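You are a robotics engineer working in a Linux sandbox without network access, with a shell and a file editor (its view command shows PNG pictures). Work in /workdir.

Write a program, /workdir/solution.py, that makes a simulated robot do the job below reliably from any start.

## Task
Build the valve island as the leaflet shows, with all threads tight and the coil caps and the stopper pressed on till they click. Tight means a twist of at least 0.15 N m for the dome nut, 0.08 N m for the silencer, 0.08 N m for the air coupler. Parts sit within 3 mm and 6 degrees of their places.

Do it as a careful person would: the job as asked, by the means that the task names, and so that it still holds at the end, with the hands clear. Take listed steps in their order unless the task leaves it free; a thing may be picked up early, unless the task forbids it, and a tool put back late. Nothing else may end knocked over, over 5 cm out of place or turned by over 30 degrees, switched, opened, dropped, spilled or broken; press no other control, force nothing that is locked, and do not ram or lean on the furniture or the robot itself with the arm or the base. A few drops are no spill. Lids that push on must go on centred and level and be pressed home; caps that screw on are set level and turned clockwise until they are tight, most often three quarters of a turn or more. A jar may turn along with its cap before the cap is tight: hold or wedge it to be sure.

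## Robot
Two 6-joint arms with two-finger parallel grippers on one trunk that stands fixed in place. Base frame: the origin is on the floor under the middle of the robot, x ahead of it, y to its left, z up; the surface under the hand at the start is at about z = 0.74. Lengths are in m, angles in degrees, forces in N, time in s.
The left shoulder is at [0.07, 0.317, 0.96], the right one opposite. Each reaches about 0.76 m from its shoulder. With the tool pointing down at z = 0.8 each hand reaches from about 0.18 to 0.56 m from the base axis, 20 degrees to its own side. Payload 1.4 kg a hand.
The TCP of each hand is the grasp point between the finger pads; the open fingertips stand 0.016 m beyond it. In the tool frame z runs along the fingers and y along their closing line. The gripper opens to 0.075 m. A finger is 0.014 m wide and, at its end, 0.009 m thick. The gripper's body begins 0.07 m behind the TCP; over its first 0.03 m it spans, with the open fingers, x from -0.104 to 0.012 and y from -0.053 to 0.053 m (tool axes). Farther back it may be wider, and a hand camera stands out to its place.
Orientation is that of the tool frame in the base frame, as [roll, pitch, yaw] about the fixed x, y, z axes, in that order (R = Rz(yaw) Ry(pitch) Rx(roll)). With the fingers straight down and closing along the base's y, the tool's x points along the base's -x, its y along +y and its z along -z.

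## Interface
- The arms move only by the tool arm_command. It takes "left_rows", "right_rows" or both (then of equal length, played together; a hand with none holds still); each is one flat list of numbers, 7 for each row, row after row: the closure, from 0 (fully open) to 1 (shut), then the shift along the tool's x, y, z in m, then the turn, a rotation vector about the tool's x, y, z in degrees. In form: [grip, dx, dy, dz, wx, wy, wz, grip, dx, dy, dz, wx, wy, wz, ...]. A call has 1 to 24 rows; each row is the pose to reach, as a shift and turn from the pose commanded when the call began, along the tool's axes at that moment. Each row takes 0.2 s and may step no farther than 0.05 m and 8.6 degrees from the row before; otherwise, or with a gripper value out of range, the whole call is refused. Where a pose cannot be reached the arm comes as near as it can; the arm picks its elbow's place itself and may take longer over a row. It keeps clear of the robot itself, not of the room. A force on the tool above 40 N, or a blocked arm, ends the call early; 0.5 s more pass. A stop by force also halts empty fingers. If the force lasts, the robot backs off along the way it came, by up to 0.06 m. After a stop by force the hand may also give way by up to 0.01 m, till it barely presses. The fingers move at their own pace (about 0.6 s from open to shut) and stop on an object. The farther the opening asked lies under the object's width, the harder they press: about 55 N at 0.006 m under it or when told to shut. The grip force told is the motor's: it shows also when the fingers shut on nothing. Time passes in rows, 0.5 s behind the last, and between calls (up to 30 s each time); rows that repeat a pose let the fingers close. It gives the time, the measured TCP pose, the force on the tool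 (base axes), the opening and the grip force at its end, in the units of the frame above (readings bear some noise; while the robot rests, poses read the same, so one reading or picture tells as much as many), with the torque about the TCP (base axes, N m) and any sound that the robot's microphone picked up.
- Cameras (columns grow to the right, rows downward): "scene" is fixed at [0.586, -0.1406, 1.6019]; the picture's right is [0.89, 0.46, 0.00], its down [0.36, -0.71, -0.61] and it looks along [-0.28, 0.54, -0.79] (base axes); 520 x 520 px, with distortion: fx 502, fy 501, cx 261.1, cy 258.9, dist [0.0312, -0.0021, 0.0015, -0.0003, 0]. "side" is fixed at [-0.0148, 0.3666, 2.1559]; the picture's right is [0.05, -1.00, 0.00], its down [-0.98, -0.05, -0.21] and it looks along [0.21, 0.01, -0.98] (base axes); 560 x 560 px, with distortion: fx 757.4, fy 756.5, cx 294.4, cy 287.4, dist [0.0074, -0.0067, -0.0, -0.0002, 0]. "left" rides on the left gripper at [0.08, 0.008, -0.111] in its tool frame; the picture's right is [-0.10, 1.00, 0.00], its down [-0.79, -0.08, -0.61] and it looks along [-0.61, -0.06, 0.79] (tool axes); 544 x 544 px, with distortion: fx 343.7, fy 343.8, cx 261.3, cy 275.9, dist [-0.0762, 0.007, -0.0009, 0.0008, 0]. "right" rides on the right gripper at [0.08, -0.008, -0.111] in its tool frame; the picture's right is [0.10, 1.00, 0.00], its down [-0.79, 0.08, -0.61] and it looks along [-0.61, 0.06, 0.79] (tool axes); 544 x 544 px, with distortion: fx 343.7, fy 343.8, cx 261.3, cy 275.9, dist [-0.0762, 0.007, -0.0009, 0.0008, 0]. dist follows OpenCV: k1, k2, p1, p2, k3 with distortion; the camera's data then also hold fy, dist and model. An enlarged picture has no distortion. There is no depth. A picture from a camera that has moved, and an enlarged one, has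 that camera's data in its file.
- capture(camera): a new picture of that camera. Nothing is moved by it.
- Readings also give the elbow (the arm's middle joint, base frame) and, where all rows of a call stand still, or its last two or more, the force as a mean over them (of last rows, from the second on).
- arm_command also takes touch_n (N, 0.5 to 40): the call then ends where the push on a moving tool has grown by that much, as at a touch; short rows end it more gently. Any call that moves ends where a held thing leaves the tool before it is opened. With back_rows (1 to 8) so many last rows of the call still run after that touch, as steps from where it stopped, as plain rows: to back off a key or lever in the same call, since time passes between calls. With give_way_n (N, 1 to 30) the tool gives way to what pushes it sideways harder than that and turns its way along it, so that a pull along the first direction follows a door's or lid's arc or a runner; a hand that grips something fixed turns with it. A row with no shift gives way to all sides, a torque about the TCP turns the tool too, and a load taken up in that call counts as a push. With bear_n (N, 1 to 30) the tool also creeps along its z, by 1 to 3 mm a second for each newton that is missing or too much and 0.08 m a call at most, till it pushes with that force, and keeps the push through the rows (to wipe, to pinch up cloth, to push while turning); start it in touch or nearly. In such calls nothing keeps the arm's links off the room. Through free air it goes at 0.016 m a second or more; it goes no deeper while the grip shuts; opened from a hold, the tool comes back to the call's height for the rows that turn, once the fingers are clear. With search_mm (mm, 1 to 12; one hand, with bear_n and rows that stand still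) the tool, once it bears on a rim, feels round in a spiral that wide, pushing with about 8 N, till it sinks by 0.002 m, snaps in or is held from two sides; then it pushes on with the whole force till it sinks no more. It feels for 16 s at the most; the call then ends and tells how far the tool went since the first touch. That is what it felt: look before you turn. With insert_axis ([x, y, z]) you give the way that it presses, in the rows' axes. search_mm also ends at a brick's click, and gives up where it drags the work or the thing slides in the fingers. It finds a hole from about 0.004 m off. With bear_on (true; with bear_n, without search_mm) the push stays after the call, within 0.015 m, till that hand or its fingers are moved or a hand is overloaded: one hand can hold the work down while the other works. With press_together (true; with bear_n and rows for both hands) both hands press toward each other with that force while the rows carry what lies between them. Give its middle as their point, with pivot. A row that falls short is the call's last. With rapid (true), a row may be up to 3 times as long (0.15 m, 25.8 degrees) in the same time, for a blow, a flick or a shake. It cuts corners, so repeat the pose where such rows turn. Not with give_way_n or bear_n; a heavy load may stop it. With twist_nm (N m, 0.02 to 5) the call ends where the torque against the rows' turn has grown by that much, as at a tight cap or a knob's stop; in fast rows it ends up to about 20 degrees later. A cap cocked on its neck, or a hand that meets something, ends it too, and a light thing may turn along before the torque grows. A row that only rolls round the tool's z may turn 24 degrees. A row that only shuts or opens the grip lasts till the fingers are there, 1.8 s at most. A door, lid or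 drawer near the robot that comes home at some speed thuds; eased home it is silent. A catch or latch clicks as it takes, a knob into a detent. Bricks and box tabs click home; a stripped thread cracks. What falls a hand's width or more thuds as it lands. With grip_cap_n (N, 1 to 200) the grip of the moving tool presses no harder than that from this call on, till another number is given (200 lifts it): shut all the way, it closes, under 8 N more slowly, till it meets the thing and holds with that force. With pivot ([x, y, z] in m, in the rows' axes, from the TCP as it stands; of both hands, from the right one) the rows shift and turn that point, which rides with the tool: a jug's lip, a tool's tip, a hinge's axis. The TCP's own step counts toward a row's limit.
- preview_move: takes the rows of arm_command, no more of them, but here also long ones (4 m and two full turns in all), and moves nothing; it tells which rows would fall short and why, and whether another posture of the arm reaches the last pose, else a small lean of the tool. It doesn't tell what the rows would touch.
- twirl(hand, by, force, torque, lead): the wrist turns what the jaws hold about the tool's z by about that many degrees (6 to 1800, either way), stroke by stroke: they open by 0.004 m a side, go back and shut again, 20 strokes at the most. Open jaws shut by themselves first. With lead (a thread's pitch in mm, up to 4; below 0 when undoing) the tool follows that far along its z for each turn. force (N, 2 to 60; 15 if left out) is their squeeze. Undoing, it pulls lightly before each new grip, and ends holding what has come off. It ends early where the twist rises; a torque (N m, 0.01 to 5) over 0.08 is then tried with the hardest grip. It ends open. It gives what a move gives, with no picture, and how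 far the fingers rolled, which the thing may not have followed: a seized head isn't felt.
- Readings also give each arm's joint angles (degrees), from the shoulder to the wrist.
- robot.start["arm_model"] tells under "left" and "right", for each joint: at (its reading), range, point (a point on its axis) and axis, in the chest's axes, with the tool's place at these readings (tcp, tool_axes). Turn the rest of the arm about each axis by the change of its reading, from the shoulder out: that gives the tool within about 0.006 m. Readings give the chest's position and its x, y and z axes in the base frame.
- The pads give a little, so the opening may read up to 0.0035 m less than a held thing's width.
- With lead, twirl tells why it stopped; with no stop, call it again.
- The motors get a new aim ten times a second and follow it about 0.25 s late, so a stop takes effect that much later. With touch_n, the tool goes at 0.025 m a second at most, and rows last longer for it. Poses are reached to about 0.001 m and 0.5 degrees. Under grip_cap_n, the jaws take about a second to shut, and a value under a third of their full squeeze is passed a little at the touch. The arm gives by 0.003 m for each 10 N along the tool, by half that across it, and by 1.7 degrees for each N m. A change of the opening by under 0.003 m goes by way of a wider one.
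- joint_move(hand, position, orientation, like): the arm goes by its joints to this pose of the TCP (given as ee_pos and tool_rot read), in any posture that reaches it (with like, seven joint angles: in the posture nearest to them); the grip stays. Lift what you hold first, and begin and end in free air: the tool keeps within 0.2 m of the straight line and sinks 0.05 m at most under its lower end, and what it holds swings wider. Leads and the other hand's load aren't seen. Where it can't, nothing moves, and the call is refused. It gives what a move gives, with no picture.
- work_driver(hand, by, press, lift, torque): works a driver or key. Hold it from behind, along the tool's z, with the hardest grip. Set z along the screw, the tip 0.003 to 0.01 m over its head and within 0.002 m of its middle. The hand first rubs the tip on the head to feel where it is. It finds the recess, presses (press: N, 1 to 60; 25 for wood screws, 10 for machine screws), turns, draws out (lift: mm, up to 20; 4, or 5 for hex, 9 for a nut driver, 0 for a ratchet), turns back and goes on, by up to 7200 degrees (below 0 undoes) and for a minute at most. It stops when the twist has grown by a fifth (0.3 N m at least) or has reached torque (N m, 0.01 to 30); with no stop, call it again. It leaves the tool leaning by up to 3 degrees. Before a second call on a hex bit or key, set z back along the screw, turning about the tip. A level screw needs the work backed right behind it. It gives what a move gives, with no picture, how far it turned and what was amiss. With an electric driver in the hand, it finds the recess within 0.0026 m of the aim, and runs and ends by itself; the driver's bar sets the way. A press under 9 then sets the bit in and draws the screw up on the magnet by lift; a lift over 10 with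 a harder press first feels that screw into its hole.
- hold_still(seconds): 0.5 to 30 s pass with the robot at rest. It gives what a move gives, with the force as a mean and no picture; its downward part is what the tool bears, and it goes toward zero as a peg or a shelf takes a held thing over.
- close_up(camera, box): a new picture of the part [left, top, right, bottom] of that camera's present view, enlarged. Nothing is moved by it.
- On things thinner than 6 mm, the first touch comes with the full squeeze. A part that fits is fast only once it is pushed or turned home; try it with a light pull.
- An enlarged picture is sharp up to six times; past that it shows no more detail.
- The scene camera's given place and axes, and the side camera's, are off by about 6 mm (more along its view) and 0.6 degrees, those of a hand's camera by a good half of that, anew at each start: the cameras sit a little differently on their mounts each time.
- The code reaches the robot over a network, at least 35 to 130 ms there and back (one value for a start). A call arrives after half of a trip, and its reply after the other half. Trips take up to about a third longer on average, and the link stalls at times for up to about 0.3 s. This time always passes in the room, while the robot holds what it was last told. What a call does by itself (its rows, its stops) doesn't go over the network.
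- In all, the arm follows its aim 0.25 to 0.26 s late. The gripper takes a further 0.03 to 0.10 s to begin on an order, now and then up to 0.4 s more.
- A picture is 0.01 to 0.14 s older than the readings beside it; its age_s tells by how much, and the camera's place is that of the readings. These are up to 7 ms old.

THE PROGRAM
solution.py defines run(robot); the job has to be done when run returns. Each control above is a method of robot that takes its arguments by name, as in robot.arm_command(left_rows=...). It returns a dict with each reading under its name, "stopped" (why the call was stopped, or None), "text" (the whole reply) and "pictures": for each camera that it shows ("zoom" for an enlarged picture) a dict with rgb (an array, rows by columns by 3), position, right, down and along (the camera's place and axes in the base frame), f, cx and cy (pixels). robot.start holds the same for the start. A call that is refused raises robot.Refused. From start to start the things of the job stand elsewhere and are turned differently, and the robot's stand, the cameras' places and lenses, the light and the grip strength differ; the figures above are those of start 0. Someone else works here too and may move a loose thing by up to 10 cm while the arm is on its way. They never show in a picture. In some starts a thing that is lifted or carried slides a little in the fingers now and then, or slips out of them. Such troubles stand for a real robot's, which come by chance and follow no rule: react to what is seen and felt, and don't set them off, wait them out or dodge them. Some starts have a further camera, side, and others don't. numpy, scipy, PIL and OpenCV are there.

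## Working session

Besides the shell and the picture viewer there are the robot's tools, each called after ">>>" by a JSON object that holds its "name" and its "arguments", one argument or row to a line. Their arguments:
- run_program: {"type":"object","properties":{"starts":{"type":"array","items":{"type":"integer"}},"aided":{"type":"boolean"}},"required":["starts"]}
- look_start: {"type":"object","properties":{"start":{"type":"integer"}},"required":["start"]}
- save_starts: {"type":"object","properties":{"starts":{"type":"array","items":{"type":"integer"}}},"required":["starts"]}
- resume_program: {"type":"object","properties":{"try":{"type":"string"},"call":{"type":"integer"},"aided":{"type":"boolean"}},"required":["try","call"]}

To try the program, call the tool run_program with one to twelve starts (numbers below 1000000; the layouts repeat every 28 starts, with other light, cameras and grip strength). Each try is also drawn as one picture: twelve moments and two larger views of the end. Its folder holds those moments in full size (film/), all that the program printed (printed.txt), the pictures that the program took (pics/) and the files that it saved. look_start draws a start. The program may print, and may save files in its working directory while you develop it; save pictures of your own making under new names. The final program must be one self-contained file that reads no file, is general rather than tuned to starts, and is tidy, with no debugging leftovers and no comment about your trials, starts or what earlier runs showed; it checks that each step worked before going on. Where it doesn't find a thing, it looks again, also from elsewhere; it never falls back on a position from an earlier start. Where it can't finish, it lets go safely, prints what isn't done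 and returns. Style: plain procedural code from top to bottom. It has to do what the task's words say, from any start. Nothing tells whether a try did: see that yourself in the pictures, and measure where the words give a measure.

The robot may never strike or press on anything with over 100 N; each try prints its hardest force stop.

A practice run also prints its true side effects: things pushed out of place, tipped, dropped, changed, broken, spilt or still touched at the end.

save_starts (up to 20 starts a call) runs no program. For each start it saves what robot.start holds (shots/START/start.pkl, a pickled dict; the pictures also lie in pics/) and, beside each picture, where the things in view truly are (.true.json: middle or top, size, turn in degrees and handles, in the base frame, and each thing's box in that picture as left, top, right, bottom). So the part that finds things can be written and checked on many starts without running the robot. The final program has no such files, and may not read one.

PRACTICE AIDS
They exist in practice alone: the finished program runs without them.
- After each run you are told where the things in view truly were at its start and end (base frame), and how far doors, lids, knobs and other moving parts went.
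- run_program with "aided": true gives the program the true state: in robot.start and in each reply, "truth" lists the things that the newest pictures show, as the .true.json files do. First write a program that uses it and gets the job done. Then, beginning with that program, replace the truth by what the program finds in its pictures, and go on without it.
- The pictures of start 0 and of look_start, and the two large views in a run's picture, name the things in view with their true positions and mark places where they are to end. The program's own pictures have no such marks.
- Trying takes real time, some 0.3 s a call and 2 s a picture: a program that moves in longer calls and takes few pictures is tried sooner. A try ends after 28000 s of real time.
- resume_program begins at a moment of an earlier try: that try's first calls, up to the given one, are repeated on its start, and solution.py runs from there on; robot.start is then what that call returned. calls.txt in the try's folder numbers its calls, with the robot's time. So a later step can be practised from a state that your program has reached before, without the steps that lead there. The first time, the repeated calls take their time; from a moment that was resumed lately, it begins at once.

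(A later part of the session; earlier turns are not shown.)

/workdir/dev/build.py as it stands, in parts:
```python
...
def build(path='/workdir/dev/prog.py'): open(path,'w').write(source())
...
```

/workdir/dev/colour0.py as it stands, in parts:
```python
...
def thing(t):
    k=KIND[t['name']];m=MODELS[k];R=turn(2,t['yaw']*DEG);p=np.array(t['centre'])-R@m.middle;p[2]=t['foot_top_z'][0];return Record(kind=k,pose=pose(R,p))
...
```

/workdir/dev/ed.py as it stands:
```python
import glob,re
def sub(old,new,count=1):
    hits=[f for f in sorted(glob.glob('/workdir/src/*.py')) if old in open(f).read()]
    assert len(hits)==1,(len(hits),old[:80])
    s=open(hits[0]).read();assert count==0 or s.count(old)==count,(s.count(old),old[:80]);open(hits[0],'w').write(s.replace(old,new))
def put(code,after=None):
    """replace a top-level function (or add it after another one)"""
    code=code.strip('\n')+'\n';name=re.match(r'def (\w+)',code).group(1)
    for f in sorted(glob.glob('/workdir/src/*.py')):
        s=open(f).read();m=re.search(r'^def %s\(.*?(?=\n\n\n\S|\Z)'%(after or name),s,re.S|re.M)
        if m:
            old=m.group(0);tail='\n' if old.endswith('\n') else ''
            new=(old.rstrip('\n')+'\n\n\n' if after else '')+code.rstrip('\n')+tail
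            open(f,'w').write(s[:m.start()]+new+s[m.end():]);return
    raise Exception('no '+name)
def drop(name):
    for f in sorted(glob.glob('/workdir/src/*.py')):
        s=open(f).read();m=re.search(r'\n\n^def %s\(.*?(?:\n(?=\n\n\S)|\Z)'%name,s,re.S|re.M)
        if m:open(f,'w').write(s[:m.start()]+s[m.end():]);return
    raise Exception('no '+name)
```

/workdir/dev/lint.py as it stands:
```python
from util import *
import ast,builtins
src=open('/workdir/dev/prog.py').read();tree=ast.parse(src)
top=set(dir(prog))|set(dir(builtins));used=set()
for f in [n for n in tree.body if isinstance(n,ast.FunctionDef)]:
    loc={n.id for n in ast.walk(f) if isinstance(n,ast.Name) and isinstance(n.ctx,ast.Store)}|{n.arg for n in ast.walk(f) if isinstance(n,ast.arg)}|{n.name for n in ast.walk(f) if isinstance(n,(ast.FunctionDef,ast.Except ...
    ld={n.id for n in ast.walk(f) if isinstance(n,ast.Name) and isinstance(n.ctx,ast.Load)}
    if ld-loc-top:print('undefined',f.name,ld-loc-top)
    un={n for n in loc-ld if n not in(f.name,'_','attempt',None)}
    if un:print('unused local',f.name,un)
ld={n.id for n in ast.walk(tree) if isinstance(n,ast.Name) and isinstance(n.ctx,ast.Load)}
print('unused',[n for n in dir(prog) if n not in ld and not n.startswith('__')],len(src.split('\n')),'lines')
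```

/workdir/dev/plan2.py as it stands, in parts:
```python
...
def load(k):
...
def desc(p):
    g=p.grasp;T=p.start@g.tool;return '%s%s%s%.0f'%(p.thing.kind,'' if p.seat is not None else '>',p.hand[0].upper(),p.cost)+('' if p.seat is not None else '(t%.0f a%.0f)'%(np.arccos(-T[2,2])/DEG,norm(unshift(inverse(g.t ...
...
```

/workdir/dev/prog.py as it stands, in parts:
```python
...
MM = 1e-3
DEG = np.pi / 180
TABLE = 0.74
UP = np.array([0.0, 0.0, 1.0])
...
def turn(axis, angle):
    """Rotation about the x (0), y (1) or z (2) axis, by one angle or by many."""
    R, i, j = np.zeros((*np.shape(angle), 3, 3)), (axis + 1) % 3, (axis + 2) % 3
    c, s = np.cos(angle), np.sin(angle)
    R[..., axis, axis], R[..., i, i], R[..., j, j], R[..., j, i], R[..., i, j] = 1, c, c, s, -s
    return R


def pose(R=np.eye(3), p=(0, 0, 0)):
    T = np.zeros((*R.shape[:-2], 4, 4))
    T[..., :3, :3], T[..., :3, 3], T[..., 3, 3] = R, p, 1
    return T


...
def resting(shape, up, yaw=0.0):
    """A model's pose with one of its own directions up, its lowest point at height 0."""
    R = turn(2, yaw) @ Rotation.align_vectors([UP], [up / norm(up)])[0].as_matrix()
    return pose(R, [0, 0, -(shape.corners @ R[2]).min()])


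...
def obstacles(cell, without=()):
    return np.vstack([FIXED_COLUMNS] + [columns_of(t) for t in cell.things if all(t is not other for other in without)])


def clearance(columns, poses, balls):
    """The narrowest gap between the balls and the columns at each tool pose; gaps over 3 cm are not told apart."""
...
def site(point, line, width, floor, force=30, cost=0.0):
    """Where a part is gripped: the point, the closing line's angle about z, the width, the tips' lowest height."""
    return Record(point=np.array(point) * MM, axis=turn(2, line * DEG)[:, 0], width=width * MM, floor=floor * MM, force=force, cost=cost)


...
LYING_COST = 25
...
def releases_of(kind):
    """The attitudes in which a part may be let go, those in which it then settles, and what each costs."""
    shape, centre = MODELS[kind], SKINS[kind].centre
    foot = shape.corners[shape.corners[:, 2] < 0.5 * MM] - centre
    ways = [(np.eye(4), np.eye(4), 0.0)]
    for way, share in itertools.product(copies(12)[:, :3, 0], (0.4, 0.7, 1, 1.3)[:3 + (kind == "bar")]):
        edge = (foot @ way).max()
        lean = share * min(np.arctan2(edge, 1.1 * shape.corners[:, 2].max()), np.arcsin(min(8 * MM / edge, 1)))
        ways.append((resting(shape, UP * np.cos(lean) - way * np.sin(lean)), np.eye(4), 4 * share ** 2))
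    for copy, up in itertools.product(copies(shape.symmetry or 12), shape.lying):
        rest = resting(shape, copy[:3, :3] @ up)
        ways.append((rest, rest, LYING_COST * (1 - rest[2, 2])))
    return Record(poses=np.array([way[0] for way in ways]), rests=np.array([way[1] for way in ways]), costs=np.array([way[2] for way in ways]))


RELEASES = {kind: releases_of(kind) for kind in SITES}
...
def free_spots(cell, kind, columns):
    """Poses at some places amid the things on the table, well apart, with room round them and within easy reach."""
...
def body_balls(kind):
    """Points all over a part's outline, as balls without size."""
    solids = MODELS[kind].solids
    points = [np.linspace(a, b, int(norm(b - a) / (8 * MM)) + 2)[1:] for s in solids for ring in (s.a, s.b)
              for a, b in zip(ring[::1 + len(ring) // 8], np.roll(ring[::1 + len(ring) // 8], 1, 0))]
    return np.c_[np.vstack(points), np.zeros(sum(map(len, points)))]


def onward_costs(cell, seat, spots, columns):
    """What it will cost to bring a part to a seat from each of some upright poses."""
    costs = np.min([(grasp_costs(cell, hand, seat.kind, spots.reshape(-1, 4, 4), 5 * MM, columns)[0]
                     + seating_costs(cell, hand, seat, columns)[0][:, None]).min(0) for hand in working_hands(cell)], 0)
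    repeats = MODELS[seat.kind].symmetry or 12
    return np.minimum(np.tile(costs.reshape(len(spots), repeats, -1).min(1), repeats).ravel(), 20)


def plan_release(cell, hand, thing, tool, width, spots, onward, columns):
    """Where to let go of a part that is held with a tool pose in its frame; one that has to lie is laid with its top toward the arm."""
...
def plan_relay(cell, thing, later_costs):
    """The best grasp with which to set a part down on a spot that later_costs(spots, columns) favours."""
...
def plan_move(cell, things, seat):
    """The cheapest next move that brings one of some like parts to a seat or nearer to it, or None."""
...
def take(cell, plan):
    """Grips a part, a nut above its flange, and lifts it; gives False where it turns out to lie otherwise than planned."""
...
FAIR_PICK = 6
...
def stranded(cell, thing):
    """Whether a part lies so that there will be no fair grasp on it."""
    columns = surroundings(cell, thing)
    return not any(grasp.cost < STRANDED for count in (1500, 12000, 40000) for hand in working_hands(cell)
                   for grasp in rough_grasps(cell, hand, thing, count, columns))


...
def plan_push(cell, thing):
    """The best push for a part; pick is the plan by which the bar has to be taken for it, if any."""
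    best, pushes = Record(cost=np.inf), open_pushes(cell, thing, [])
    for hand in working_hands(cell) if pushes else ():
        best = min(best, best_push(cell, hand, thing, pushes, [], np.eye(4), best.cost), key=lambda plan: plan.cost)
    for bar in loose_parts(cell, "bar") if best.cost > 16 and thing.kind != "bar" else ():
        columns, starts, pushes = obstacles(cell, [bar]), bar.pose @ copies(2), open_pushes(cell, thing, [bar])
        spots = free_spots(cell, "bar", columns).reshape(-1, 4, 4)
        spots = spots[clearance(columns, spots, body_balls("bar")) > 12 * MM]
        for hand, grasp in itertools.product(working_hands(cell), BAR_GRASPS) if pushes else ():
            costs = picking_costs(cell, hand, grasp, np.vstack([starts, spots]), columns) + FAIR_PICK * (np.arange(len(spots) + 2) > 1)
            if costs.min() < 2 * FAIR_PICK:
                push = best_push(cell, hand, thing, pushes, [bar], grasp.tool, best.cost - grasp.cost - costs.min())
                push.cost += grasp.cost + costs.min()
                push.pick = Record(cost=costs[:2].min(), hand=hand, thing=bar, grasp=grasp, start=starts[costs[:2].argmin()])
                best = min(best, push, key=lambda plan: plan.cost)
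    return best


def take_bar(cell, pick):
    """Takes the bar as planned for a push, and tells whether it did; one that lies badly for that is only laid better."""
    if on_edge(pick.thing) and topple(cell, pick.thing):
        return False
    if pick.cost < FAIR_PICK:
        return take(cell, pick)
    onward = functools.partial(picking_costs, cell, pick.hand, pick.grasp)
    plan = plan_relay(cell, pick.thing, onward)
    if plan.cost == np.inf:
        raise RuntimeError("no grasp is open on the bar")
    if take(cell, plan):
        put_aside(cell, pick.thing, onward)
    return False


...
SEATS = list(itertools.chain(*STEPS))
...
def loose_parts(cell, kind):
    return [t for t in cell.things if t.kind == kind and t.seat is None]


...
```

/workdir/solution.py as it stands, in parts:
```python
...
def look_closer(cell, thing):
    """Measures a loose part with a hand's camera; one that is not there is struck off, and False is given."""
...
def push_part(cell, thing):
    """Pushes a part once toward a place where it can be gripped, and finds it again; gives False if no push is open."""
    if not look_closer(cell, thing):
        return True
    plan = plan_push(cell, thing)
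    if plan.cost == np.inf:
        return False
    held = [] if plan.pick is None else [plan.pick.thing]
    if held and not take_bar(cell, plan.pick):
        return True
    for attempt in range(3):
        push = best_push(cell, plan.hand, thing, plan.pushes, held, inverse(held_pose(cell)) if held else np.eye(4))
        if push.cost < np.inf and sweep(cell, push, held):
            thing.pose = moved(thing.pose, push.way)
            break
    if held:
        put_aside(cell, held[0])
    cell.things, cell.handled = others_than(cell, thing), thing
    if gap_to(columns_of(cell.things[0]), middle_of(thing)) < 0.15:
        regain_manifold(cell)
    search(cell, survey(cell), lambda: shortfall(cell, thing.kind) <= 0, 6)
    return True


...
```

```bash
cd /workdir/dev; cat > e.py <<'E'
from ed import *
sub("""        ways.append((rest, rest, LYING_COST * (1 - rest[2, 2])))
""","""        ways.append((rest, rest, LYING_COST * (1 - rest[2, 2])))
        if kind == "cap":
            ways.append((resting(shape, copy[:3, :3] @ up * np.cos(20 * DEG) - UP * np.sin(20 * DEG)), rest, LYING_COST + 3))
""")
sub("""        spots = spots[clearance(columns, spots, body_balls("bar")) > 12 * MM]
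""","""        movable = plan_relay(cell, bar, lambda places, _: np.zeros(12 * len(places))).cost < np.inf
        spots = spots[(clearance(columns, spots, body_balls("bar")) > 12 * MM) & movable]
""")
sub("""    if plan.cost == np.inf:
        raise RuntimeError("no grasp is open on the bar")
""","""    if plan.cost == np.inf and pick.cost < 2 * FAIR_PICK:
        return take(cell, pick)
    if plan.cost == np.inf:
        raise RuntimeError("no grasp is open on the bar")
""")
E
python e.py; cd ..; cat > dev/t2.py <<'E'
from plan2 import *
import time
cell=load(8)
seat=next(s for s in SEATS if s.kind=='cap')
cap=[t for t in cell.things if t.kind=='cap'][0]
cell.things=[t for t in cell.things if t.kind not in('gasket','valve','coil','nut','bar','cap')]+[cap]
cap.pose=pose(turn(0,np.pi),[.523,-.319,TABLE+.013])
for i in range(3):
    t0=time.time();p=plan_move(cell,[cap],seat);print(p and desc(p),time.time()-t0,flush=True)
    if p is None or p.seat is not None:break
    t=cap;cols=obstacles(cell,[t]);spots=free_spots(cell,t.kind,cols);r=plan_release(cell,p.hand,t,p.grasp.squared,p.grasp.site.width,spots,onward_costs(cell,seat,spots,cols),cols)
    t.pose=r.rest;print(r.pose[:3],r.rest[:3],sep='\n')
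E
cat > dev/t3.py <<'E'
from plan2 import *
import time
cell=load(13)
seat=SEATS[2]
g=min([t for t in cell.things if t.kind=='gasket'],key=lambda t:t.pose[0,3]);bar=loose_parts(cell,'bar')[0]
g.pose=pose(turn(2,-45*DEG),[.148,.264,TABLE]);t0=time.time()
p=plan_move(cell,[g],seat);print(p and desc(p),stranded(cell,g),time.time()-t0,flush=True)
print('bar',plan_relay(cell, bar, lambda places, _: np.zeros(12 * len(places))).cost,time.time()-t0,flush=True)
p=plan_push(cell,g);print(p.cost,getattr(p,'pick',None) and p.pick.cost,time.time()-t0)
E
(cd dev; python -c "import build;build.build()"); (OMP_NUM_THREADS=1 timeout 45 python dev/t2.py > /tmp/a.txt 2>&1 &  sleep 1.5; OMP_NUM_THREADS=1 timeout 45 python dev/t3.py; wait); cat /tmp/a.txt
```

```text
None True 5.500511407852173
bar 10.455207930047429 12.564483880996704
24.281141591920523 30.0 21.17554211616516
cap>R34(t52 a0) 4.45542311668396
[[ 0.01 -0.58 -0.81  0.4 ]
 [-0.58 -0.66  0.47 -0.43]
 [-0.81  0.47 -0.34  0.75]]
[[-0.25 -0.43 -0.87  0.4 ]
 [-0.43 -0.75  0.5  -0.43]
 [-0.87  0.5   0.    0.75]]
cap>R8(t50 a0) 0.6191730499267578
[[-0.5  -0.87  0.    0.36]
 [ 0.8  -0.46  0.38 -0.43]
 [-0.33  0.19  0.92  0.74]]
[[-0.5  -0.87  0.    0.36]
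 [ 0.87 -0.5   0.   -0.43]
 [ 0.    0.    1.    0.74]]
capR1 0.04667520523071289
```

```bash
cd /workdir/dev; cat > e.py <<'E'
from ed import *
sub("""    plan = plan_push(cell, thing)
    if plan.cost == np.inf:
        return False
""","""    plan = plan_push(cell, thing)
    for bar in loose_parts(cell, "bar") if plan.cost == np.inf and thing.kind != "bar" else ():
        if not look_closer(cell, bar):
            return True
        plan = plan_push(cell, thing)
    if plan.cost == np.inf:
        return False
""")
E
python e.py; python lint.py; python -c "import build;build.build('/workdir/solution.py')"; cp /workdir/solution.py sol_044.py; cd ..; sed -n "/^def look_closer(/,/^def /p" solution.py; python -c "import solution;print('ok')"; diff dev/sol_043.py solution.py
```

```text
unused ['run'] 3393 lines
def look_closer(cell, thing):
    """Measures a loose part with a hand's camera; one that is not there is struck off, and False is given."""
    view = look_at(cell, middle_of(thing), (0.2, 0.38))
    follow(cell, thing)
    if view is not None and not measure_part(cell, view_part(cell, view.hand, thing, 0.02), thing):
        take_stock(cell, view)
    return any(thing is other for other in cell.things)


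def note_grip(cell, hand, place):
ok
2119a2120,2121
>         if kind == "cap":
>             ways.append((resting(shape, copy[:3, :3] @ up * np.cos(20 * DEG) - UP * np.sin(20 * DEG)), rest, LYING_COST + 3))
2173c2175
<     sideways = np.interp(-many.squared[:, :3, 2] @ thing.pose[:3, 2], [0.3, 0.6], [LYING_COST, 0])
---
>     sideways = np.interp(-many.squared[:, :3, 2] @ thing.pose[:3, 2], [-0.85, -0.65, 0.3, 0.6], [LYING_COST + 40, LYING_COST, LYING_COST, 0])
2750c2752,2753
<         spots = spots[clearance(columns, spots, body_balls("bar")) > 12 * MM]
---
>         movable = plan_relay(cell, bar, lambda places, _: np.zeros(12 * len(places))).cost < np.inf
>         spots = spots[(clearance(columns, spots, body_balls("bar")) > 12 * MM) & movable]
2768a2772,2773
>     if plan.cost == np.inf and pick.cost < 2 * FAIR_PICK:
>         return take(cell, pick)
2798a2804,2807
>     for bar in loose_parts(cell, "bar") if plan.cost == np.inf and thing.kind != "bar" else ():
>         if not look_closer(cell, bar):
>             return True
>         plan = plan_push(cell, thing)
```

>>> {"name": "run_program", "arguments": {
  "starts": [210,211]
}}

```text
start 210: the program ran to its end; ended at 2313 s after 1116 calls; force stops 0; side effects: none; picture: runs/044_start210/film.png
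truly, at the start (base frame, m): valve manifold middle [0.465, -0.046, 0.776], turned -97.0 degrees; valve gasket middle [0.363, -0.044, 0.741], turned -66.0 degrees; air valve middle [0.606, 0.336, 0.764], turned -87.0 degrees; solenoid coil middle [0.37, -0.308, 0.753], turned -101.0 degrees; valve gasket middle [0.395, 0.215, 0.741], turned 169.0 degrees; air valve middle [0.662, 0.272, 0.764], turned -37.0 degrees; solenoid coil middle [0.508, -0.42, 0.753], turned 3.0 degrees; valve gasket middle [0.373, 0.11, 0.741], turned 0.0 degrees; air valve middle [0.505, 0.355, 0.764], turned 173.0 degrees; solenoid coil middle [0.561, -0.256, 0.753], turned 98.0 degrees; clamp bar middle [0.647, 0.131, 0.744], turned 147.0 degrees; coil cap middle [0.423, -0.281, 0.747], turned 58.0 degrees; coil cap middle [0.391, -0.463, 0.747], turned 17.0 degrees; coil cap middle [0.364, -0.214, 0.747], turned 43.0 degrees; dome nut middle [0.727, -0.002, 0.746], turned -66.0 degrees; dome nut middle [0.568, -0.184, 0.746], turned -105.0 degrees
truly, at the end (base frame, m): valve manifold middle [0.465, -0.046, 0.776], turned -97.0 degrees; valve gasket middle [0.453, -0.045, 0.765], turned -97.0 degrees; air valve middle [0.472, -0.001, 0.791], turned -97.0 degrees; solenoid coil middle [0.501, -0.005, 0.792], turned -98.0 degrees; valve gasket middle [0.459, 0.001, 0.765], turned 83.0 degrees; air valve middle [0.461, -0.091, 0.791], turned -97.0 degrees; solenoid coil middle [0.496, -0.049, 0.792], turned -98.0 degrees; valve gasket middle [0.447, -0.09, 0.765], turned 83.0 degrees; air valve middle [0.466, -0.046, 0.791], turned -97.0 degrees; solenoid coil middle [0.49, -0.095, 0.792], turned -97.0 degrees; clamp bar middle [0.453, -0.044, 0.801], turned 83.0 degrees; coil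 cap middle [0.49, -0.049, 0.812], turned 59.0 degrees; coil cap middle [0.495, -0.003, 0.812], turned 100.0 degrees; coil cap middle [0.484, -0.094, 0.812], turned 68.0 degrees; dome nut middle [0.443, -0.124, 0.811], turned -98.0 degrees; dome nut middle [0.463, 0.035, 0.811], turned -180.0 degrees
coupler: the fingers are held up on their way down
The valve island is built.

start 211: the program ran to its end; ended at 2156 s after 1073 calls; force stops 0; side effects: none; picture: runs/044_start211/film.png
truly, at the start (base frame, m): valve manifold middle [0.34, 0.327, 0.776], turned -77.0 degrees; valve gasket middle [0.498, 0.525, 0.741], turned 35.0 degrees; air valve middle [0.283, 0.549, 0.764], turned 24.0 degrees; solenoid coil middle [0.57, 0.045, 0.753], turned 158.0 degrees; valve gasket middle [0.521, 0.616, 0.741], turned 18.0 degrees; air valve middle [0.389, 0.684, 0.764], turned -2.0 degrees; solenoid coil middle [0.335, -0.136, 0.753], turned -157.0 degrees; valve gasket middle [0.312, 0.678, 0.741], turned -154.0 degrees; air valve middle [0.628, 0.394, 0.764], turned 172.0 degrees; solenoid coil middle [0.358, 0.128, 0.753], turned -15.0 degrees; clamp bar middle [0.612, 0.596, 0.744], turned -111.0 degrees; coil cap middle [0.371, -0.009, 0.747], turned 99.0 degrees; coil cap middle [0.549, 0.14, 0.747], turned -113.0 degrees; coil cap middle [0.628, 0.301, 0.747], turned -26.0 degrees; dome nut middle [0.32, 0.146, 0.746], turned 87.0 degrees; dome nut middle [0.433, 0.076, 0.746], turned -70.0 degrees
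truly, at the end (base frame, m): valve manifold middle [0.344, 0.327, 0.776], turned -75.0 degrees; valve gasket middle [0.332, 0.324, 0.765], turned -75.0 degrees; air valve middle [0.333, 0.371, 0.791], turned -75.0 degrees; solenoid coil middle [0.385, 0.291, 0.792], turned -74.0 degrees; valve gasket middle [0.344, 0.279, 0.765], turned -75.0 degrees; air valve middle [0.356, 0.283, 0.791], turned -75.0 degrees; solenoid coil middle [0.362, 0.379, 0.792], turned -75.0 degrees; valve gasket middle [0.321, 0.368, 0.765], turned 105.0 degrees; air valve middle [0.345, 0.327, 0.791], turned -75.0 degrees; solenoid coil middle [0.373, 0.335, 0.792], turned -74.0 degrees; clamp bar middle [0.331, 0.324, 0.801], turned 105.0 degrees; coil cap middle [0.356, 0.377, 0.812], turned -151.0 degrees; coil cap middle [0.368, 0.333, 0.812], turned -84.0 degrees; coil cap middle [0.38, 0.289, 0.812], turned -26.0 degrees; dome nut middle [0.352, 0.246, 0.811], turned -106.0 degrees; dome nut middle [0.312, 0.401, 0.811], turned -105.0 degrees
coupler: the coupler is not in the fingers as it was
The valve island is built.
```

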